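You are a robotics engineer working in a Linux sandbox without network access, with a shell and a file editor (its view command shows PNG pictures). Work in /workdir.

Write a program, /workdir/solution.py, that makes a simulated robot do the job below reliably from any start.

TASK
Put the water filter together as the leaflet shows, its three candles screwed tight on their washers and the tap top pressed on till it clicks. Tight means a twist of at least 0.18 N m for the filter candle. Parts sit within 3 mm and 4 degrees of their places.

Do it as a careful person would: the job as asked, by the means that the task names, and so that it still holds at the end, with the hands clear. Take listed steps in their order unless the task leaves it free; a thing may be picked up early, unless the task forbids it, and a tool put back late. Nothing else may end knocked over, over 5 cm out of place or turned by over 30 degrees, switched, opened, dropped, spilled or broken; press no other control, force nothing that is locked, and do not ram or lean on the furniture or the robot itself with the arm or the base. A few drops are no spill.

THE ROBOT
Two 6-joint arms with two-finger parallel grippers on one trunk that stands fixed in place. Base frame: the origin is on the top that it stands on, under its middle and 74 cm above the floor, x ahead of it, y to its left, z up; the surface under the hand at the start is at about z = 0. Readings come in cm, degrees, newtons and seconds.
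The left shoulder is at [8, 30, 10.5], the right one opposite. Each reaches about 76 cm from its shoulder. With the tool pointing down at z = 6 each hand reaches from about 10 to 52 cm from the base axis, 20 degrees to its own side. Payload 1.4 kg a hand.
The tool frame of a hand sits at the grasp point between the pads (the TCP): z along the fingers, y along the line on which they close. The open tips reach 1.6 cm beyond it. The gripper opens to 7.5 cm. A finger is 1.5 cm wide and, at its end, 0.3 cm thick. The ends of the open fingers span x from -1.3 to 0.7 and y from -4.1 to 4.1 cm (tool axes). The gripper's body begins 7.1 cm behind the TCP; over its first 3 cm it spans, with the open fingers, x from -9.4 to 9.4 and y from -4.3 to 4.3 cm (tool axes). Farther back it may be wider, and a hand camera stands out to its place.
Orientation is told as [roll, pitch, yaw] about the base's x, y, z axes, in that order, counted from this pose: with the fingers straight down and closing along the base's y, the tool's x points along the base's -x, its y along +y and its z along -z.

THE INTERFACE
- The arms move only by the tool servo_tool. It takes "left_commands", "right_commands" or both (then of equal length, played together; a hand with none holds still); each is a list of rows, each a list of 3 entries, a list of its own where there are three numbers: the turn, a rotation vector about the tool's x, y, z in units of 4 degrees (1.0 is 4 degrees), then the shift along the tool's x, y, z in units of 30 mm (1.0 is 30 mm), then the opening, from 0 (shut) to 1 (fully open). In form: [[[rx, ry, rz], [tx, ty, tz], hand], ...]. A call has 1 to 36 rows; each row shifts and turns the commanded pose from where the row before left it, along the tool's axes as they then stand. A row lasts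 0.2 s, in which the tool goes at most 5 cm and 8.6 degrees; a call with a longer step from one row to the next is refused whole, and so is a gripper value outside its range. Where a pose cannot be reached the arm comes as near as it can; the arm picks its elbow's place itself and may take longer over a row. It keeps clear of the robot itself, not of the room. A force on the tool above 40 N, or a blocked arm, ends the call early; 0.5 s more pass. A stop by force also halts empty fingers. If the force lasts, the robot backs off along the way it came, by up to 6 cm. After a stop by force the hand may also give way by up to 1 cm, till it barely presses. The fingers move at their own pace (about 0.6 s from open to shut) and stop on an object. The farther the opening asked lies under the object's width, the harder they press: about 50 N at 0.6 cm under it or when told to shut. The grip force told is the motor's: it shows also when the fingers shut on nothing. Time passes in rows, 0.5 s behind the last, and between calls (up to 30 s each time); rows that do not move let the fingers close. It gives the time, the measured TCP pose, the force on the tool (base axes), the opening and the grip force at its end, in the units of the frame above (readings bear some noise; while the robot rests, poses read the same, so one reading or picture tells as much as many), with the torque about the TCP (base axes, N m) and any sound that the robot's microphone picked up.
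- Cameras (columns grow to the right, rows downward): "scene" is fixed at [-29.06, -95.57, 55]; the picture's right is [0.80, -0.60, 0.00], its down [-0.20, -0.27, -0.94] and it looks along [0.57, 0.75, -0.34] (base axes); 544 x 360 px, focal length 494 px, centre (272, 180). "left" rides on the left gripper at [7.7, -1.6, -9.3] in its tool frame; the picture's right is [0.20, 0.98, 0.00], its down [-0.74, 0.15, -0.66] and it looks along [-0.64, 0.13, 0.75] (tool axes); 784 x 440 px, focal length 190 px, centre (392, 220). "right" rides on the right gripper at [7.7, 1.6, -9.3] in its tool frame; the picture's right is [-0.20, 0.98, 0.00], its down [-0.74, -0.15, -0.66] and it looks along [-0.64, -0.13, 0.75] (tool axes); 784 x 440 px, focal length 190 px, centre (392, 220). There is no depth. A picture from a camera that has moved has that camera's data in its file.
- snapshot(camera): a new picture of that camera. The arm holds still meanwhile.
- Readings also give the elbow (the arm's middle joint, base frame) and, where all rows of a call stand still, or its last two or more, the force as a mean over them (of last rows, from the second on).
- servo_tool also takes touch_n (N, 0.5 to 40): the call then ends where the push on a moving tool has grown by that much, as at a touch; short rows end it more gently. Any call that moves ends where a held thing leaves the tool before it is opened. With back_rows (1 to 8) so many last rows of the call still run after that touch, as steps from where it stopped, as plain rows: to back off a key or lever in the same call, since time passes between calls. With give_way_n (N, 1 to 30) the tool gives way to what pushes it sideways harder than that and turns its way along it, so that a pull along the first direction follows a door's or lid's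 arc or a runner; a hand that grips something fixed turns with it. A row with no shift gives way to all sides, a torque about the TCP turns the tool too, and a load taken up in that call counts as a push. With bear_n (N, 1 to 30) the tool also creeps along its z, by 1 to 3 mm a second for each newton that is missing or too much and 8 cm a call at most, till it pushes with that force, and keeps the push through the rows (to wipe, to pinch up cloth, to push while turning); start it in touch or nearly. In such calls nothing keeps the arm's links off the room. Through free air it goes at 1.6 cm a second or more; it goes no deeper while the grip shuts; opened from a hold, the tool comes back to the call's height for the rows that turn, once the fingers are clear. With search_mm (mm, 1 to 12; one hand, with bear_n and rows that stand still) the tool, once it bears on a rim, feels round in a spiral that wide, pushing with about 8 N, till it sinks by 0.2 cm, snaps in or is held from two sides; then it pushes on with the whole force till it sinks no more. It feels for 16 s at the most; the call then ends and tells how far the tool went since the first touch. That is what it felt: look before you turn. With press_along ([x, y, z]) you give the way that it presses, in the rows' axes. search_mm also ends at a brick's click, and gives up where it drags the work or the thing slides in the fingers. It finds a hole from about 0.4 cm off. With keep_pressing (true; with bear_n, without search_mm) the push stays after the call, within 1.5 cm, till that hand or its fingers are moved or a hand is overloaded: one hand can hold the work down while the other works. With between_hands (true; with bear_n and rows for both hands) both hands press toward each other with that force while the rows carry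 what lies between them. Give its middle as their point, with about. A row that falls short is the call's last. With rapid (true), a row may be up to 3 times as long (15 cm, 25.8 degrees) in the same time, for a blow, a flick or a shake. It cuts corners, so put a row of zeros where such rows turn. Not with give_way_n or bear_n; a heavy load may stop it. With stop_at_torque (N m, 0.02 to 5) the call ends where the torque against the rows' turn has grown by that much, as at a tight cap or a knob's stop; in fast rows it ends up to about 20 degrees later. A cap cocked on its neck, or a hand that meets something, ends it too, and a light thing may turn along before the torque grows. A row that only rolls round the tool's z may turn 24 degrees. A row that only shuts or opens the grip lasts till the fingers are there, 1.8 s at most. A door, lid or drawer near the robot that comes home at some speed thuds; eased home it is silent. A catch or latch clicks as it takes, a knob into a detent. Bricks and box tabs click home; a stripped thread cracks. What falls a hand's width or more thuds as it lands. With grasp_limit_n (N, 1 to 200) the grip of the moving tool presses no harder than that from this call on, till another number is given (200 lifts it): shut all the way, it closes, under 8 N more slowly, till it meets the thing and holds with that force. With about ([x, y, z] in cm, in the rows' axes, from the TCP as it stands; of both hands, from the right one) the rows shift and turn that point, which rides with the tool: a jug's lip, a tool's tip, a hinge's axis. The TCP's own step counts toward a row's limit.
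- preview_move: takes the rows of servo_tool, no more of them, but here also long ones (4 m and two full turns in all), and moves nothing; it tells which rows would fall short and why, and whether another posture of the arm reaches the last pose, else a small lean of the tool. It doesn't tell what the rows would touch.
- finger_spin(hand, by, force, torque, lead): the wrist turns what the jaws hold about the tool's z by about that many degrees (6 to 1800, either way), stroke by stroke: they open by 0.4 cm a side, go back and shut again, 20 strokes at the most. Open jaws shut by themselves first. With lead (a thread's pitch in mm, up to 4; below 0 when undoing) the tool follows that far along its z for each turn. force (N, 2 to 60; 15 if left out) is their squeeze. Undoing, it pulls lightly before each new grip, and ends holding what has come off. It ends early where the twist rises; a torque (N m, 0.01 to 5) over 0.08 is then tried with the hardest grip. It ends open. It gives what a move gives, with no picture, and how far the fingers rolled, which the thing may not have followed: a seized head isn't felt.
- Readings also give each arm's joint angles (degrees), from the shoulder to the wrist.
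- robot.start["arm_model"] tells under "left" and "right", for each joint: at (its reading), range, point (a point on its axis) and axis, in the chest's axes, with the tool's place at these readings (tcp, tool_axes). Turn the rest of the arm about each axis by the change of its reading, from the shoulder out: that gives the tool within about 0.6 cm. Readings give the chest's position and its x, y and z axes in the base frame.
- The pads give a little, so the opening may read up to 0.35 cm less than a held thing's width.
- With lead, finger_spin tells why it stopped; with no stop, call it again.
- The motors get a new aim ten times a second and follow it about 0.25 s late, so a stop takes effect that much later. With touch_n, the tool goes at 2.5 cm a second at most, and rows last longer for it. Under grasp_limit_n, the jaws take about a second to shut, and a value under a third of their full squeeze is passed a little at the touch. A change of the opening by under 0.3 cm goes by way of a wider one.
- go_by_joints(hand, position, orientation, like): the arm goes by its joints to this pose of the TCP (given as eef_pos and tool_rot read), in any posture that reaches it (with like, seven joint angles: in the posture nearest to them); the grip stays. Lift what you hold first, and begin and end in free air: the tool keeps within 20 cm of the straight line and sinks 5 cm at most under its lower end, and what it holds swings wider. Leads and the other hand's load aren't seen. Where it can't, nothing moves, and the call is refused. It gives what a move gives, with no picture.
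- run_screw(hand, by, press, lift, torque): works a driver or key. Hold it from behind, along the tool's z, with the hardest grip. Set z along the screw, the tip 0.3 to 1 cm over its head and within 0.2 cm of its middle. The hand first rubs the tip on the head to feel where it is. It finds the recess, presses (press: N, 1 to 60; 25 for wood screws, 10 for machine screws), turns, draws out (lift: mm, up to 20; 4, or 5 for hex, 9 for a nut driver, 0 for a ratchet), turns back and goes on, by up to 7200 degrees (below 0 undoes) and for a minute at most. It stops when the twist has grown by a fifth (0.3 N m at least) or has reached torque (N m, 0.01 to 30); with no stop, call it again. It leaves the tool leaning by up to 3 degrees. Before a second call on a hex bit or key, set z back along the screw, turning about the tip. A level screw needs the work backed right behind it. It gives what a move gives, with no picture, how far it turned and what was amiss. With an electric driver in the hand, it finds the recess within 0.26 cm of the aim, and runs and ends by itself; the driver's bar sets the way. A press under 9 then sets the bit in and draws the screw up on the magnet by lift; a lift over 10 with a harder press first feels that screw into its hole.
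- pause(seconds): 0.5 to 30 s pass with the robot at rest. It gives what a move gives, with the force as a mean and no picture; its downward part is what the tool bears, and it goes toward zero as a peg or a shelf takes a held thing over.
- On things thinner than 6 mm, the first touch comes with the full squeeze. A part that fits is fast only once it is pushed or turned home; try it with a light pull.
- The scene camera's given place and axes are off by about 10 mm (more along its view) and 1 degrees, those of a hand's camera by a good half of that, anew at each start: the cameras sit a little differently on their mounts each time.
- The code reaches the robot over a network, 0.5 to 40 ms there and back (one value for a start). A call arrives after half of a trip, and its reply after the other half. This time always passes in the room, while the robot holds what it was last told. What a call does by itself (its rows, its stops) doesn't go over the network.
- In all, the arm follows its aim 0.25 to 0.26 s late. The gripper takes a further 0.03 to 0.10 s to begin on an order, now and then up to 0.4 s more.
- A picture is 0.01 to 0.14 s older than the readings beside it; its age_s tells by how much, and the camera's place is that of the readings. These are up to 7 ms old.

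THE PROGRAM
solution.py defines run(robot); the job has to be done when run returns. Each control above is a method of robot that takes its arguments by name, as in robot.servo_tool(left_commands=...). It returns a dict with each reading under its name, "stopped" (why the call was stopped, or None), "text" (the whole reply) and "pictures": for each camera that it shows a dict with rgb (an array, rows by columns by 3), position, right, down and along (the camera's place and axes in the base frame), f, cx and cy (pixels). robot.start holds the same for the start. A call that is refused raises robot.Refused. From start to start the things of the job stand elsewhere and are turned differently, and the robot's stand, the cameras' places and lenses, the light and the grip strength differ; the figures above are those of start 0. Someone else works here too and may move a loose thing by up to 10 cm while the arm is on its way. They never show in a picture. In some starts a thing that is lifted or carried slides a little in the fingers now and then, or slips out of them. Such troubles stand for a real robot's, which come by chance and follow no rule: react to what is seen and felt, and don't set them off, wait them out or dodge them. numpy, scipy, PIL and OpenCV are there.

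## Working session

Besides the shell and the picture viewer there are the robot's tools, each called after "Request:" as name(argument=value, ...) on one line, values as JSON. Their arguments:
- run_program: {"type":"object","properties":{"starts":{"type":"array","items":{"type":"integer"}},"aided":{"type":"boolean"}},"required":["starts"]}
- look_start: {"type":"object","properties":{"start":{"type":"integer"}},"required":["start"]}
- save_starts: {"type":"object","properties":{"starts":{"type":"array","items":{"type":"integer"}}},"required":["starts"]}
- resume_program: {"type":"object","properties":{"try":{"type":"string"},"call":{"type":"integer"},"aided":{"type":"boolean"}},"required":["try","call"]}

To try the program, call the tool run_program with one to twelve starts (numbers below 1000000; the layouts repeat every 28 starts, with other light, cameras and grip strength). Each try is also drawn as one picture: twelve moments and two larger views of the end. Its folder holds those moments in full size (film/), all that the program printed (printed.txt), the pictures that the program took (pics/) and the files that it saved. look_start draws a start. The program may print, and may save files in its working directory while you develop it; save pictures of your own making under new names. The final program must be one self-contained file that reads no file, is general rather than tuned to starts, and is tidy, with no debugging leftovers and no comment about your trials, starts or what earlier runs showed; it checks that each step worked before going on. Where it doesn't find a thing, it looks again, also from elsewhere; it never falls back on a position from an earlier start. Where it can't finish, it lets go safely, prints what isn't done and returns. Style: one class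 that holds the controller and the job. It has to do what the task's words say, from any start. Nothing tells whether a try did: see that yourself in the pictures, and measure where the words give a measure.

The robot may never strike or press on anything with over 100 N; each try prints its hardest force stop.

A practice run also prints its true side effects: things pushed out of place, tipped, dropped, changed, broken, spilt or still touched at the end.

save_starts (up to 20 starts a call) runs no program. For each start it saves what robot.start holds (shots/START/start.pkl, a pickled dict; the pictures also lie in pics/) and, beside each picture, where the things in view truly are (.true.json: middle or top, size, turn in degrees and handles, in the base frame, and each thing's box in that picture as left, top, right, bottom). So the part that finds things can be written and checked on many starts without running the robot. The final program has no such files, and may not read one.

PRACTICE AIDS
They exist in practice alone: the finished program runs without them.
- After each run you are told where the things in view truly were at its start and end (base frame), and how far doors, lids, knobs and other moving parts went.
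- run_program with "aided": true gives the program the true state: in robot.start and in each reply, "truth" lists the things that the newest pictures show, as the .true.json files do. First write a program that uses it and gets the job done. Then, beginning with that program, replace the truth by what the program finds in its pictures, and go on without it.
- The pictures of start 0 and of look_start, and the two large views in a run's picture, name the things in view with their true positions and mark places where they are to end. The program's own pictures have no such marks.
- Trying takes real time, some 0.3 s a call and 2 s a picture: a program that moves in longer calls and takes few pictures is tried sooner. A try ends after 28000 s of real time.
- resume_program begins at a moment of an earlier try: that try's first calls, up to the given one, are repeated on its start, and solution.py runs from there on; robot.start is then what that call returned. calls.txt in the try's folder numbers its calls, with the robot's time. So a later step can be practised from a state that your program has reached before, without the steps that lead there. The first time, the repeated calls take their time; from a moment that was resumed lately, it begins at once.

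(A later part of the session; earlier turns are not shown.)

```bash
cd /workdir && cat src/a_geometry.py src/b_parts.py
```

```text
"""Puts a candle water filter together with two arms, in the order of its leaflet.

The hand cameras match the outlines of the parts. One Kalman filter turns these
matches into the poses of the parts and the errors of the arms and cameras.
Lengths are in cm, poses are 4 x 4 matrices, angles are in degrees unless they
belong to a small motion (a shift and a rotation vector in radians).
"""
from types import SimpleNamespace as Record

import cv2
import numpy as np
from numpy.linalg import inv, norm, solve
from scipy.ndimage import distance_transform_edt
from scipy.sparse.csgraph import dijkstra
from scipy.spatial.transform import Rotation

DEG = np.pi / 180


# ---------------------------------------------------------------- geometry

def turn(axis, degrees):
    """Pose(s) turned about x, y or z (axis 0, 1 or 2)."""
    a, i, j = np.radians(degrees), (axis + 1) % 3, (axis + 2) % 3
    T = np.zeros(np.shape(a) + (4, 4)) + np.eye(4)
    T[..., i, i] = T[..., j, j] = np.cos(a)
    T[..., j, i], T[..., i, j] = np.sin(a), -np.sin(a)
    return T


def shift(x, y, z):
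    T = np.zeros(np.broadcast(x, y, z).shape + (4, 4)) + np.eye(4)
    T[..., 0, 3], T[..., 1, 3], T[..., 2, 3] = x, y, z
    return T


def as_pose(motion):
    T = shift(*motion[:3])
    T[:3, :3] = Rotation.from_rotvec(motion[3:]).as_matrix()
    return T


def as_motion(T):
    return np.r_[T[:3, 3], Rotation.from_matrix(T[:3, :3]).as_rotvec()]


def adjoint(T):
    """Maps a small motion in the frame T to one in the frame that T is given in."""
    R = T[:3, :3]
    return np.block([[R, np.cross(T[:3, 3], R.T).T], [np.zeros((3, 3)), R]])


def apply(T, points):
    return np.asarray(points) @ T[..., :3, :3].swapaxes(-1, -2) + (T[:3, 3] if T.ndim == 2 else T[..., None, :3, 3])


def unit(v):
    return v / np.maximum(norm(v, axis=-1, keepdims=True), 1e-9)


def heading(v):
    return np.degrees(np.arctan2(v[..., 1], v[..., 0]))


def lean(T):
    """Angle between a frame's z and the vertical."""
    return np.degrees(np.arccos(np.clip(abs(T[..., 2, 2]), 0, 1)))


def grid(*axes):
    return np.stack(np.meshgrid(*axes, indexing="ij"), -1).reshape(-1, len(axes))


def spread(shifts, degrees):
    """Covariance of a small motion with these deviations."""
    return np.diag(np.r_[np.ones(3) * shifts, np.ones(3) * degrees * DEG] ** 2)


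# ---------------------------------------------------------------- the robot

SIDES = {"left": 1, "right": -1}
LINKS = [((0, 0, 0), 2), ((2, 0, 0), 1), ((0, 0, 26.4), 1), ((-6, 0, 24.5), 1), ((0, 0, 7.4), 0), ((0, 0, 0), 2)]
WRIST_TO_TOOL = shift(4.4, 0, 16.63)
JOINT_MIDDLE = np.array([0, 15, 88.5, 0, 0, 0])
JOINT_RANGE = np.array([148, 103, 86.5, 88, 88, 118])
DOWN = np.diag([-1.0, 1, -1, 1])
FULL_GAP = 7.5


def shoulder(hand):
    return shift(6, 30 * SIDES[hand], 10.5)


def tool_pose(yaw, tilt):
    """Fingers closing level, heading for yaw and tilted that way from straight down."""
    return turn(2, yaw) @ turn(1, -np.asarray(tilt)) @ DOWN


def link_frames(hand, q):
    """Frames of the six joints and of the tool."""
    T, frames = shoulder(hand), []
    for i, (offset, axis) in enumerate(LINKS):
        T = T @ shift(*offset) @ turn(axis, q[..., i])
        frames.append(T)
    return frames + [T @ WRIST_TO_TOOL]


def joint_angles(hand, T):
    """Elbow-up joint angles for tool pose(s); out of reach, the elbow leaves its range."""
    W = inv(shoulder(hand)) @ T @ inv(WRIST_TO_TOOL)
    swing = heading(W[..., :2, 3])
    W = turn(2, -swing) @ W
    pitch = np.arctan2(W[..., 0, 2], W[..., 2, 2]) % (2 * np.pi)
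    r, z = W[..., 0, 3] - 2 - 7.4 * np.sin(pitch), W[..., 2, 3] - 7.4 * np.cos(pitch)
    upper, fore = 26.4, np.hypot(6, 24.5)
    cosine = (r * r + z * z - upper ** 2 - fore ** 2) / (2 * upper * fore)
    bend = np.arccos(np.clip(cosine, -1, 1))
    raised = np.arctan2(r, z) - np.arctan2(fore * np.sin(bend), upper + fore * np.cos(bend))
    elbow = np.where(cosine > 0.985, -cosine, bend + np.arctan2(6, 24.5))
    return np.degrees(np.stack([swing * DEG, raised, elbow, pitch - raised - elbow,
                                -np.arcsin(W[..., 1, 2]), np.arctan2(W[..., 1, 0], W[..., 1, 1])], -1))


def joint_margin(q):
    return (JOINT_RANGE - abs(q - JOINT_MIDDLE)).min(-1)


def joint_twists(frames):
    """Small motion of the world frame for each degree that a joint turns."""
    axes = np.stack([T[..., :3, axis] for T, (_, axis) in zip(frames, LINKS)], -2)
    points = np.stack([T[..., :3, 3] for T in frames[:6]], -2)
    return np.concatenate([np.cross(points, axes), axes], -1) * DEG


def joint_error_terms(hand, q, slack):
    """What a joint's error depends on: offset, two terms of its angle, load, backlash, drift."""
    frames = link_frames(hand, q)
    twists = joint_twists(frames)
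    mass_centre = apply(frames[6], [(-4, 0, -13)])
    load = (twists[..., :3] + np.cross(twists[..., 3:], mass_centre))[..., 2] / (15 * DEG)
    a, one = (q - [0, 0, 95, 55, 0, 0]) * DEG, np.ones_like(q)
    return np.stack([one, np.sin(a), np.cos(a) - 1, load, one * slack, one], -2)


JOINT_DRIFT = np.array([0.07, 0.07, 0.08, 0.12, 0.12, 0.15])
JOINT_ERRORS = np.array([[1.5, 1.5, 1.5, 2, 2, 2], [1.0] * 6, [1.0] * 6, [0.3, 0.3, 0.4, 0.7, 0.7, 0.7],
                         [0.08] * 6, JOINT_DRIFT])


def finger_pieces(gap):
    """Corners of the convex pieces that make up the two fingers, in the tool frame."""
    def section(z, thick):
        inner, back = 0.04 * (1.6 - z) - 0.05, -0.51 - 0.886 * (1.6 - z)
        return [(0.7, inner, z), (0.7, thick, z), (back, inner, z), (back, min(thick, 0.26 + 0.1 * (1.6 - z)), z)]
    tip, knee, root = section(1.6, 0.25), section(-0.7, 0.56), section(-4.9, 2.23)
    return np.array([(np.array(piece) + [0, gap / 2, 0]) * [1, side, 1]
                     for side in (-1, 1) for piece in (tip + knee, knee + root)])


def beads(start, end, count):
    """Spheres (x, y, z, radius) along a line."""
    return np.linspace(start, end, count)


def hand_spheres(hand, gap):
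    """Spheres that fill the fingers, the gripper's body and the camera, in the tool frame."""
    finger = np.vstack([beads((0.55, 0.12, 1.45, 0.16), (0.4, 0.33, -0.7, 0.3), 5),
                        beads((0.1, 0.7, -1.8, 0.6), (-0.4, 1.3, -5.2, 1.1), 4),
                        beads((-0.4, 0.12, 1.45, 0.16), (-5.1, 0.5, -4.0, 0.4), 8),
                        beads((-6.0, 0.8, -5.0, 0.8), (-8.6, 0.8, -6.2, 0.9), 3),
                        beads((-1.2, 0.5, -1.5, 0.5), (-3.2, 1.1, -5.2, 1.1), 3)]) + [0, gap / 2, 0, 0]
    body = np.c_[grid([-7.7, -4.4, -1], [-2.9, 0, 2.9], [-8.3]), np.full(9, 2.0)]
    y = -1.6 * SIDES[hand]
    return np.vstack([finger, finger * [1, -1, 1, 1], body, beads((2, y, -10.5, 0.7), (6.5, y, -10.4, 0.7), 4),
                      [(8.4, y, -10.2, 1.8)], beads((-4.4, 0, -12, 3.3), (-4.4, 0, -17, 3.6), 2)])


# Spheres that fill the arm's links, by the number of the joint that carries them.
LINK_SPHERES = {0: np.array([(0, 0, -6, 6), (1, 0, 0, 5.5)]),
                1: beads((0, 0, 5, 4.5), (0, 0, 26.4, 4.8), 6),
                2: np.vstack([[(-4, 0, 2, 4.5)], beads((-6, 0, 6, 3.2), (-6, 0, 24.5, 3.8), 6)]),
                3: np.array([(-4, 0, 2.5, 3.2), (-7.5, 0, 7.4, 3.5), (-4, 0, 7.4, 3.5)])}
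# The room's fixed neighbour of the arms: the camera pole between them.
POLE_SPHERES = beads((0, 0, 2, 4), (-6, 0, 50, 3), 12)


# ---------------------------------------------------------------- the parts

WOOD, WALL, WHITE, BLUE, RED, BLACK, GREY, CREAM, SHADE, VAGUE, CLEAR = range(11)
COLOURS = np.array([(135, 105, 80), (125, 126, 118), (185, 183, 177), (50, 85, 150), (170, 40, 35), (35, 35, 37),
                    (85, 85, 88), (175, 165, 143), (105, 105, 103), [np.nan] * 3, (24, 71, 200)])
TRANSMISSION = np.array([0.66, 0.79, 0.88])


def lathe(profile, at=(0, 0, 0), axis=(0, 0, 1)):
    """Cone bands (origin, axis, r0, z0, r1, z1, colour) through points (r, z[, colour from here on])."""
    bands, colour = [], None
    for a, b in zip(profile, profile[1:]):
        colour = a[2] if len(a) > 2 else colour
        bands.append([*at, *axis, *a[:2], *b[:2], colour])
    return np.array(bands, float)


def three(radius):
    return [turn(2, a)[:3, 0] * radius for a in (0, 120, 240)]


TAP, PINS, STUDS = (-12.23, 0, 0), three(9.31), three(-4.2)
SHAPES = {
    "base": np.vstack([
        lathe([(0, 0, WHITE), (8.55, 0), (8.05, 4.95), (0, 4.95)]),
        lathe([(7.82, 4.95, CLEAR), (8.05, 4.95), (8.05, 15.93), (7.82, 15.93), (7.82, 4.95)]),
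        lathe([(0, 4.13, WHITE), (.48, 4.13), (.66, 5.55), (.91, 5.55), (1.11, 5.85), (1.11, 6.77), (1.36, 6.77),
               (1.36, 7.07), (1.11, 7.07), (1.11, 7.97), (1.01, 8.07), (.73, 8.07, SHADE), (.68, 6.3), (0, 6.3)], TAP),
        lathe([(1.26, 8, WHITE), (1.26, 8.3), (.64, 8.3), (.64, 11.1)], (0, 0, 6.1), (-1, 0, 0)),
        *[lathe([(.28, 15.94, BLUE), (.28, 17.1), (.1, 17.35), (0, 17.35)], p) for p in PINS],
        *[lathe([(0, 15.2, VAGUE), (1.45, 15.2), (1.45, 15.94), (.8, 15.94, WHITE), (0, 15.94)], p * .98) for p in PINS]]),
    "deck": np.vstack([
        lathe([(0, 0, WHITE), (7.6, 0), (7.6, .65), (8.39, .65), (8.39, 2.07), (8.14, 2.07), (8.14, 1.1),
               (.69, 1.1), (.69, 4.04), (.59, 4.14), (0, 4.14)]),
        *[lathe([(.81, 1.1, GREY), (.81, 2.58), (.59, 2.83), (0, 2.83)], p) for p in STUDS],
        *[lathe([(.4, .76, WHITE), (.85, .76), (.85, 1.14), (.4, 1.14), (.4, .76)], p) for p in PINS]]),
    "lid": lathe([(3.62, .6, BLUE), (7.5, .6), (7.5, 0), (7.6, 0), (7.6, .6), (8.16, .6), (8.16, .89), (4, 1.3),
                  (4, 2.57), (3.62, 2.57), (3.62, .6)]),
    "cap": lathe([(0, 0, BLUE), (2.8, 0), (2.8, .7), (4.09, .7), (4.09, .9), (1.06, 1.1), (1.06, 2.73),
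                  (.91, 2.88), (0, 2.88)]),
    "candle": lathe([(0, 0, BLUE), (2.26, 0), (2.36, .1), (2.36, 1.17, CREAM), (2.29, 1.22), (2.29, 6.14),
                     (1.99, 6.75), (1.37, 6.75, BLUE), (1.37, 8.14), (1.17, 8.34), (0, 8.34)]),
    "strainer": lathe([(0, 0, WHITE), (3.3, 0), (3.3, 1.73), (3.99, 1.73), (3.99, 2.72), (3.15, 2.72, SHADE),
                       (3.15, .46), (0, .46)]),
    "tap top": lathe([(0, 0, BLUE), (1.44, 0), (1.49, .05), (1.49, 2.46), (1.34, 2.61), (.75, 2.61), (.75, 3),
                      (.6, 3.15), (0, 3.15)]),
    "washer": lathe([(.89, 0, BLACK), (1.8, 0), (1.8, .7), (.89, .7), (.89, 0)]),
    "seal": lathe([(0, 0, RED), (.49, 0), (.64, .15), (.64, 2.41), (.54, 2.51), (0, 2.51)]),
    "tank": lathe([(7.76, 0, CLEAR), (8, 0), (8, 11.15), (7.76, 11.15), (7.76, 0)]),
}
COUNTS = {kind: 3 if kind in ("washer", "candle") else 1 for kind in SHAPES}
# The angle after which a part looks the same again, for those that are not simply round.
PERIODS = {"base": 360, "deck": 120}
# A part shows from above as a ring: colour, height, inner and outer radius.
MARKS = {"base": ("pale", 4.95, 0, 8), "deck": ("white", 1.6, 0, 8.4), "lid": ("blue", 1.1, 3.6, 8.2),
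         "cap": ("blue", 1, 0, 4.1), "candle": ("blue", 7.6, 0, 1.5), "strainer": ("white", 2.2, 2.5, 4),
         "tap top": ("blue", 1.5, 0, 1.7), "washer": ("black", .4, .8, 1.8), "seal": ("red", 1.25, 0, .8),
         "tank": ("tinted", 5.6, 0, 8)}
# What the hand must keep clear of, as upright rings: x, y, inner and outer radius, bottom, top.
SOLIDS = {kind: np.array(rings, float) for kind, rings in {
    "base": [(0, 0, -9, 8.5, 0, 5), (0, 0, 7.8, 8.1, 5, 16), (-12.23, 0, -9, 1.3, 4.1, 8.1),
             (-9.5, 0, -9, 1.3, 4.9, 7.3), *[(x, y, -9, 1, 15.2, 17.5) for x, y, _ in PINS]],
    "deck": [(0, 0, -9, 8.4, 0, 1.1), (0, 0, 8.1, 8.4, 1.1, 2.1), (0, 0, -9, .7, 1.1, 4.2),
             *[(x, y, -9, .8, 1.1, 2.85) for x, y, _ in STUDS], *[(x, y, -9, .9, .7, 1.2) for x, y, _ in PINS]],
    "lid": [(0, 0, 3.6, 8.2, 0, 1.2), (0, 0, 3.6, 4, 1.2, 2.7)],
    "cap": [(0, 0, -9, 4.1, 0, 1.1), (0, 0, -9, 1.1, 1.1, 3)],
    "candle": [(0, 0, -9, 2.35, 0, 6.75), (0, 0, -9, 1.4, 6.75, 8.4)],
    "strainer": [(0, 0, -9, 3.3, 0, .5), (0, 0, 3.1, 4, .5, 2.8)],
    "tap top": [(0, 0, -9, 1.5, 0, 3.2)],
    "washer": [(0, 0, -9, 1.8, 0, .8)],
    "seal": [(0, 0, -9, .65, 0, 2.5)],
    "tank": [(0, 0, 7.75, 8, 0, 11.2)],
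}.items()}


def part_spheres(kind):
    """Small spheres on the rims of a part that is carried."""
    circles = [(x, y, outer, z) for x, y, _, outer, bottom, top in SOLIDS[kind] if outer > 0.82 or not x
               for z in np.linspace(bottom, top, 2 + int((top - bottom) / 3))]
    return np.array([(x + (r - 0.1) * np.cos(a), y + (r - 0.1) * np.sin(a), z, 0.1) for x, y, r, z in circles
                     for a in np.linspace(0, 2 * np.pi, 4 + int(3 * r), endpoint=False)])
```

```bash
cd /workdir && cat src/c_vision.py src/d_class.py
```

```text
# ---------------------------------------------------------------- pictures of the parts

def tone(rgb):
    """Brightness and two hues on a log scale, so that the light cancels out of their differences."""
    log = np.log(rgb + 12.0)
    return np.stack([log.mean(-1) * 0.45, log[..., 2] - log[..., 0], (log[..., 0] - log[..., 1]) * 0.6], -1)


def project(view, points):
    return points[..., :2] / np.maximum(points[..., 2:], 1e-3) * view.focal + view.centre


def rays_through(view, camera, pixels):
    return unit(np.c_[(pixels - view.centre) / view.focal, np.ones(len(pixels))]) @ camera[:3, :3].T


def sample(image, pixels, border=cv2.BORDER_REPLICATE):
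    pixels = np.clip(pixels, -9, 9999).astype("f4")
    return cv2.remap(image, pixels[..., 0], pixels[..., 1], cv2.INTER_LINEAR, borderMode=border)


def unhidden(view, pixels):
    """Which pixels lie in the picture and off the robot."""
    return sample(view.free, pixels[None], cv2.BORDER_CONSTANT)[0] > 0.5


def sharpness(way, height):
    """From 0 to 1: how well a camera at this height shows the table that far off."""
    return np.clip((62 - np.hypot(way, height)) / 25, 0, 1) * np.clip(2.7 - way / height, 0, 1)


def band_normals(bands):
    along = unit(bands[:, 8:10] - bands[:, 6:8])
    return along[:, 1], -along[:, 0]


def band_hits(bands, eye, rays):
    """Both distances at which each ray meets each band, or infinity."""
    o = eye - bands[:, :3]
    oz, dz = (o * bands[:, 3:6]).sum(1), rays @ bands[:, 3:6].T
    A, B, C = 1 - dz * dz, rays @ o.T - dz * oz, (o * o).sum(1) - oz * oz
    nr, nz = band_normals(bands)
    e, g = nr * bands[:, 6] + nz * (bands[:, 7] - oz), nz * dz
    square = nr * nr * (B * B - A * C) + A * e * e + 2 * B * e * g + C * g * g
    root = abs(nr) * np.sqrt(np.maximum(square, 0))
    t = (np.array([-root, root]) - (nr * nr * B + e * g)) / (nr * nr * A - g * g + 1e-15)
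    dr, dh = np.sqrt(np.maximum(A * t * t + 2 * B * t + C, 0)) - bands[:, 6], oz + t * dz - bands[:, 7]
    along, length = dh * nr - dr * nz, norm(bands[:, 8:10] - bands[:, 6:8], axis=1)
    hit = (square >= 0) & (t > 0) & (along >= 0) & (along <= length) & (abs(dr * nr + dh * nz) < 1e-3)
    return np.where(hit, t, np.inf)


def bounding_ball(kind):
    rings = SOLIDS[kind]
    half = rings[:, 5].max() / 2
    return np.array([0, 0, half]), np.hypot((norm(rings[:, :2], axis=1) + rings[:, 3]).max(), half) + 0.1


def render(scene, eye, rays):
    """Colour and depth along the rays, and for each the scene's nearest entry (-1: none)."""
    depth = -eye[2] / np.minimum(rays[:, 2], -1e-3)
    paint = np.where((rays[:, 2] < -0.1) & (eye[0] + depth * rays[:, 0] < 76), WOOD, WALL)
    owner, panes = np.full(len(rays), -1), []
    for number, (kind, T) in enumerate(scene):
        centre, radius = bounding_ball(kind)
        way = apply(T, centre) - eye
        i = np.flatnonzero((way @ way - np.maximum(rays @ way, 0) ** 2) < radius ** 2)
        if not len(i):
            continue
        bands = SHAPES[kind]
        t, clear = band_hits(bands, apply(inv(T), eye), rays[i] @ T[:3, :3]), bands[:, 10] == CLEAR
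        if clear.any():
            panes.append((number, i, t[:, :, clear]))
        t = np.where(clear, np.inf, t.min(0))
        nearer = t.min(1) < depth[i]
        i, t = i[nearer], t[nearer]
        depth[i], paint[i], owner[i] = t.min(1), bands[t.argmin(1), 10], number
    layers = np.zeros(len(rays))
    for number, i, t in panes:
        crossed = (t < depth[i, None]).sum((0, 2)) / 2
        layers[i] += crossed
        owner[i[(crossed > 0) & (owner[i] < 0)]] = number
    through = TRANSMISSION ** layers[:, None]
    return through * COLOURS[paint] + (1 - through) * COLOURS[CLEAR], depth, owner


def outline(bands, eye):
    """Points and tangents of the rims and sides that may show as edges from the eye."""
    nr, nz = band_normals(bands)
    joined = np.r_[False, abs(bands[:-1, [0, 1, 2, 8, 9]] - bands[1:, [0, 1, 2, 6, 7]]).sum(1) < 1e-9, False]
    points, tangents = [], []
    for i, band in enumerate(bands):
        origin, axis, (r0, z0, r1, z1) = band[:3], band[3:6], band[6:10]
        ez = (eye - origin) @ axis
        u = eye - origin - ez * axis
        er = norm(u) + 1e-9
        u = u / er
        v = axis[[1, 2, 0]] * u[[2, 0, 1]] - axis[[2, 0, 1]] * u[[1, 2, 0]]
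        step, length = 0.02 * np.hypot(er, ez - z0), np.hypot(r1 - r0, z1 - z0)
        cosine = (nr[i] * r0 - nz[i] * (ez - z0)) / (nr[i] * er + 1e-12)
        if length > 0.4 and abs(cosine) < 1 and nr[i] > 0:
            count = int(min(max(length / step, 2), 14))
            s = (np.arange(count)[:, None] + 0.5) / count
            for side in (-1, 1):
                w = cosine * u + side * np.sqrt(1 - cosine ** 2) * v
                points.append(origin + w * (r0 + s * (r1 - r0)) + axis * (z0 + s * (z1 - z0)))
                tangents.append(np.tile((w * (r1 - r0) + axis * (z1 - z0)) / length, (count, 1)))
        for r, z, shared in [(r0, z0, joined[i])] + [(r1, z1, False)] * (not joined[i + 1]):
            if r < 0.05:
                continue
            count = int(min(max(6.3 * r / step, 12), 64))
            a = (np.arange(count)[:, None] + 0.5) * 2 * np.pi / count
            if shared:
                this, last = (nr[k] * (er * np.cos(a[:, 0]) - r) + nz[k] * (ez - z) > 0 for k in (i, i - 1))
                a = a[(this != last) | (this & (bands[i - 1, 10] != band[10]))]
            points.append(origin + axis * z + r * (np.cos(a) * u + np.sin(a) * v))
            tangents.append(np.cos(a) * v - np.sin(a) * u)
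    return np.vstack(points), np.vstack(tangents)


def expected_edges(view, camera, kind, T, others):
    """The part's visible edge points, with their normals and the jumps of tone across them."""
    eye, M = camera[:3, 3], inv(camera) @ T
    points, tangents = outline(SHAPES[kind], apply(inv(T), eye))
    seen = apply(M, points)
    keep = (seen[:, 2] > 2) & unhidden(view, project(view, seen))
    if keep.sum() < 8:
        return None
    points, seen, pixels = points[keep], seen[keep], project(view, seen[keep])
    normals = unit(project(view, seen + 0.01 * tangents[keep] @ M[:3, :3].T) - pixels) @ [[0, 1], [-1, 0]]
    probes = pixels[:, None] + np.array([-1.5, -0.02, 0.02, 1.5])[:, None] * normals[:, None]
    colour, depth, _ = render([(kind, T)] + others, eye, rays_through(view, camera, probes.reshape(-1, 2)))
    steps = np.diff(tone(colour).reshape(-1, 4, 3), axis=1)
    before, size, after = norm(steps, axis=2).T
    keep = (size > 0.09) & (before + after < 0.4 * size)
    keep &= depth.reshape(-1, 4)[:, 1:3].max(1) > norm(seen, axis=1) - 0.1
    return Record(points=points[keep], normals=normals[keep], jumps=steps[keep, 1]) if keep.sum() >= 8 else None


def pixel_motions(view, M, points):
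    """Pixels of points in the frame M, and how they move with a small motion of that frame."""
    seen = apply(M, points)
    slopes = (M[:2, :3] - (seen[:, :2] / seen[:, 2:])[:, :, None] * M[2, :3]) * view.focal / seen[:, 2, None, None]
    return project(view, seen), np.concatenate([slopes, np.cross(points[:, None], slopes)], -1)


def edge_strength(view, pixels, normals, jumps, half=1.2):
    """How much of each expected jump the picture shows at each of that edge's trial pixels."""
    step = sample(view.tone, pixels + half * normals[:, None]) - sample(view.tone, pixels - half * normals[:, None])
    size = norm(jumps, axis=1)[:, None]
    along = (step @ jumps[:, :, None])[..., 0] / size
    return (along - 0.35 * np.sqrt(np.maximum(np.einsum("ijk,ijk->ij", step, step) - along ** 2, 0))) / size


def edge_offsets(view, pixels, edges, reach):
    """How far along its normal each edge really lies, and whether it was found."""
    trials, normals = np.arange(-reach, reach + 0.1, 0.5), edges.normals[:, None]
    strength = edge_strength(view, pixels[:, None] + trials[:, None] * normals, edges.normals, edges.jumps)
    best = (strength * (1 - 0.4 * (trials / reach) ** 2)).argmax(1)
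    found = (strength[np.arange(len(best)), best] > 0.2) & (best > 0) & (best < len(trials) - 1)
    offsets, window = trials[best], np.arange(-2, 2.1, 0.5)
    for _ in range(2):
        line = sample(view.rgb, pixels[:, None] + (offsets[:, None] + window)[..., None] * normals)
        rise = (line[:, -2:] - line[:, :2]).sum(1)
        weights = np.maximum((np.diff(line, axis=1) * rise[:, None]).sum(-1), 0) ** 2 + 1e-6
        offsets = offsets + np.clip(weights @ (window[1:] - 0.25) / weights.sum(1), -0.7, 0.7)
    return offsets, found


def coarse_motion(view, M, edges, prior):
    """The small motion, out of those that the prior allows, that best lays the edges on the picture."""
    few = np.linspace(0, len(edges.points) - 1, min(len(edges.points), 64)).astype(int)
    pixels, motions = pixel_motions(view, M, edges.points[few])
    normals, root = edges.normals[few], np.linalg.cholesky(prior + 1e-12 * np.eye(6))
    _, sizes, ways = np.linalg.svd((normals[:, None] @ motions)[:, 0] @ root / np.sqrt(len(few)), full_matrices=False)
    step = 1.0
    while np.prod(2 * (3 * sizes // step) + 1) > 5000:
        step *= 1.15
    trials = grid(*[np.arange(-(3 * s // step), 3 * s // step + 1) * step / max(s, 1e-6) for s in sizes])
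    trials = trials[norm(trials, axis=1) < 3.5]
    moves = trials @ ways @ root.T
    strength = edge_strength(view, pixels[:, None] + (motions @ moves.T).swapaxes(1, 2), normals,
                             edges.jumps[few], 1.2 * step)
    return moves[(np.clip(strength, -0.1, 0.5).mean(0) - 0.004 * (trials ** 2).sum(1)).argmax()], step


def fit_edges(view, M, edges_at, prior):
    """Fits a model, expected at the pose M in the camera, to the picture.

    Gives its small motion, the information that the picture holds on that (matrix and
    vector), the number of edge points and the share of them that agree.
    """
    edges = edges_at(np.eye(4))
    if edges is None:
        return None
    motion, step = coarse_motion(view, M, edges, prior)
    for reach in (1.5 + 1.5 * round(step), 3, 2):
        if reach > 2 and motion.any():
            edges = edges_at(as_pose(motion))
            if edges is None:
                return None
        pixels, motions = pixel_motions(view, M @ as_pose(motion), edges.points)
        rows = (edges.normals[:, None] @ motions)[:, 0]
        offsets, found = edge_offsets(view, pixels, edges, reach)
        wanted, blur = offsets + rows @ motion, np.hypot(0.55, 0.025 * norm(rows[:, :3], axis=1))
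        for _ in range(4):
            weights = found / (1 + ((wanted - rows @ motion) * 3 / reach) ** 2) / blur ** 2
            matrix, vector = rows.T @ (rows * weights[:, None]), rows.T @ (weights * wanted)
            motion = prior @ solve(np.eye(6) + matrix @ prior, vector)
    agree = found & (abs(wanted - rows @ motion) < 1.6 * blur)
    return Record(motion=motion, matrix=matrix, vector=vector, count=len(rows), share=agree.mean())


def finger_edges(view, mount, gap):
    """The dark outline of the fingers, for the camera at this mount."""
    pieces = finger_pieces(gap)
    corners = project(view, apply(inv(mount), pieces)).astype("f4")
    hulls = [cv2.convexHull(c, returnPoints=False)[:, 0] for c in corners]
    points, normals = [], []
    for piece, corner, hull in zip(pieces, corners, hulls):
        for a, b in zip(hull, np.roll(hull, -1)):
            normal = unit((corner[b] - corner[a])[::-1] * [1, -1])
            normal *= np.sign(normal @ (corner[a] - corner.mean(0)))
            count = int(norm(corner[b] - corner[a]) / 3) + 1
            for point in piece[a] + (np.arange(count)[:, None] + 0.5) / count * (piece[b] - piece[a]):
                outside = project(view, apply(inv(mount), point)) + normal
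                if point[2] > -4.3 and outside[1] < view.centre[1] + 56 and all(
                        cv2.pointPolygonTest(c[h], tuple(outside), False) < 0 for c, h in zip(corners, hulls)):
                    points.append(point)
                    normals.append(normal)
    if len(points) < 8:
        return None
    return Record(points=np.array(points), normals=np.array(normals), jumps=np.tile([0.4, 0, 0], (len(points), 1)))


# ---------------------------------------------------------------- the job

class Setback(Exception):
    """A step did not work out."""


ARM_ERRORS = 48
STATE_SIZE = 2 * (ARM_ERRORS + 6) + 6 * sum(COUNTS.values())
TABLE = grid(np.arange(-10, 85.0), np.arange(-75, 100.0)).reshape(95, 175, 2)


class FilterAssembly:
    """Estimates the scene, moves the arms and does the steps of the leaflet."""

    def __init__(self, robot):
        self.robot, self.reply = robot, robot.start
        self.covariance = np.zeros((STATE_SIZE, STATE_SIZE))
        self.arms, self.parts, self.sightings, self.round = {}, [], [], 0
        for number, hand in enumerate(SIDES):
            at, picture = number * (ARM_ERRORS + 6), robot.start["pictures"][hand]
            read = self.read_pose(hand)
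            lens = shift(*picture["position"])
            lens[:3, :3] = Rotation.from_matrix(np.c_[picture["right"], picture["down"], picture["along"]]).as_matrix()
            camera = Record(parent=hand, pose=inv(read) @ lens, at=at + ARM_ERRORS)
            self.arms[hand] = Record(at=at, errors=np.zeros(ARM_ERRORS), camera=camera, aim=read, trim=np.zeros(3),
                                     q=joint_angles(hand, read), slack=np.zeros(6), gap=FULL_GAP, held=None)
            self.covariance[at:at + 36, at:at + 36] = np.diag(JOINT_ERRORS.ravel() ** 2)
            for block, prior in ((36, spread(0.4, 0.8)), (42, spread(0.3, 1.5)), (ARM_ERRORS, spread(0.45, 0.4))):
                self.loosen(Record(at=at + block), prior)
        self.footprints = np.zeros(TABLE.shape[:2], bool)
        self.wall = self.clutter = self.room = self.coverage = None

    # ------------------------------------------------------------ the estimate

    def read_pose(self, hand):
        roll, pitch, yaw = self.reply[hand + "_tool_rot"]
        return shift(*self.reply[hand + "_eef_pos"]) @ turn(2, yaw) @ turn(1, pitch) @ turn(0, roll) @ DOWN

    def true_frames(self, hand, q, slack=0):
        """Where the joints and the tool really are when the joints read q."""
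        errors = self.arms[hand].errors
        foot = shoulder(hand) @ as_pose(errors[36:42]) @ inv(shoulder(hand))
        frames = link_frames(hand, q + (joint_error_terms(hand, q, slack) * errors[:36].reshape(6, 6)).sum(-2))
        frames[6] = frames[6] @ as_pose(errors[42:])
        return [foot @ T for T in frames]

    def joints_for(self, hand, T):
        """The joint readings at which the tool really is at T."""
        read = T
        for _ in range(2):
            q = joint_angles(hand, read)
            read = link_frames(hand, q)[6] @ inv(self.true_frames(hand, q)[6]) @ T
        return joint_angles(hand, read)

    def locate(self, node):
        """Pose of a hand, camera or part (None: the room), and its small motion by the state's errors."""
        if node is None:
            return np.eye(4), np.zeros((6, STATE_SIZE))
        if not isinstance(node, str):
            T, J = self.locate(node.parent)
            T = T @ node.pose
            J[:, node.at:node.at + 6] += adjoint(T)
            return T, J
        arm, J = self.arms[node], np.zeros((6, STATE_SIZE))
        frames = self.true_frames(node, arm.q, arm.slack)
        by_joints = joint_twists(frames).T[:, None] * joint_error_terms(node, arm.q, arm.slack)
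        J[:, arm.at:arm.at + ARM_ERRORS] = np.c_[by_joints.reshape(6, 36), adjoint(shoulder(node)), adjoint(frames[6])]
        return frames[6], J

    def pose(self, node):
        return self.locate(node)[0]

    def relative(self, node, origin):
        """Like locate, but seen from another node, with the small motion in the node's own frame."""
        (T, J), (T0, J0) = self.locate(node), self.locate(origin)
        return inv(T0) @ T, adjoint(inv(T)) @ (J - J0)

    def learn(self, J, matrix, vector):
        """Kalman update with information on the small motion J @ errors."""
        PJ = self.covariance @ J.T
        gain = PJ @ inv(np.eye(len(J)) + matrix @ J @ PJ)
        step = gain @ vector
        self.covariance -= gain @ matrix @ PJ.T
        self.covariance = (self.covariance + self.covariance.T) / 2
        for arm in self.arms.values():
            arm.errors += step[arm.at:arm.at + ARM_ERRORS]
        for node in self.parts + [arm.camera for arm in self.arms.values()]:
            node.pose = node.pose @ as_pose(step[node.at:node.at + 6])

    def loosen(self, node, covariance):
        self.covariance[node.at:node.at + 6, node.at:node.at + 6] += covariance

    def put(self, part, parent, pose, covariance):
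        """Forgets what was known of a part's pose and starts from this one."""
        part.parent, part.pose, part.missed = parent, pose, 0
        self.covariance[part.at:part.at + 6], self.covariance[:, part.at:part.at + 6] = 0, 0
        self.loosen(part, covariance)

    def attach(self, part, parent):
        """From now on the part moves with this parent."""
        part.pose, J = self.relative(part, parent)
        A = np.eye(STATE_SIZE)
        A[part.at:part.at + 6] = J
        part.parent, self.covariance = parent, A @ self.covariance @ A.T

    def take_reading(self, reply, hand, path):
        """Follows an arm that was led along these joint angles and has come to rest."""
        self.reply, arm = reply, self.arms[hand]
        q = joint_angles(hand, self.read_pose(hand))
        if abs(q - arm.q).max() > 0.15 or len(path) > 2:
            for change in np.diff([arm.q, *path[:-2], q], axis=0):
                arm.slack = np.clip(arm.slack + change / 0.3, -1, 1)
            kept, drift = 0.9 * np.exp(-abs(q - arm.q).max() / 25), slice(arm.at + 30, arm.at + 36)
            arm.errors[30:36] *= kept
            self.covariance[drift] *= kept
            self.covariance[:, drift] *= kept
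            self.covariance[drift, drift] += (1 - kept ** 2) * np.diag(JOINT_DRIFT ** 2)
        arm.q = q

    def all_of(self, kind):
        return [part for part in self.parts if part.kind == kind]
```

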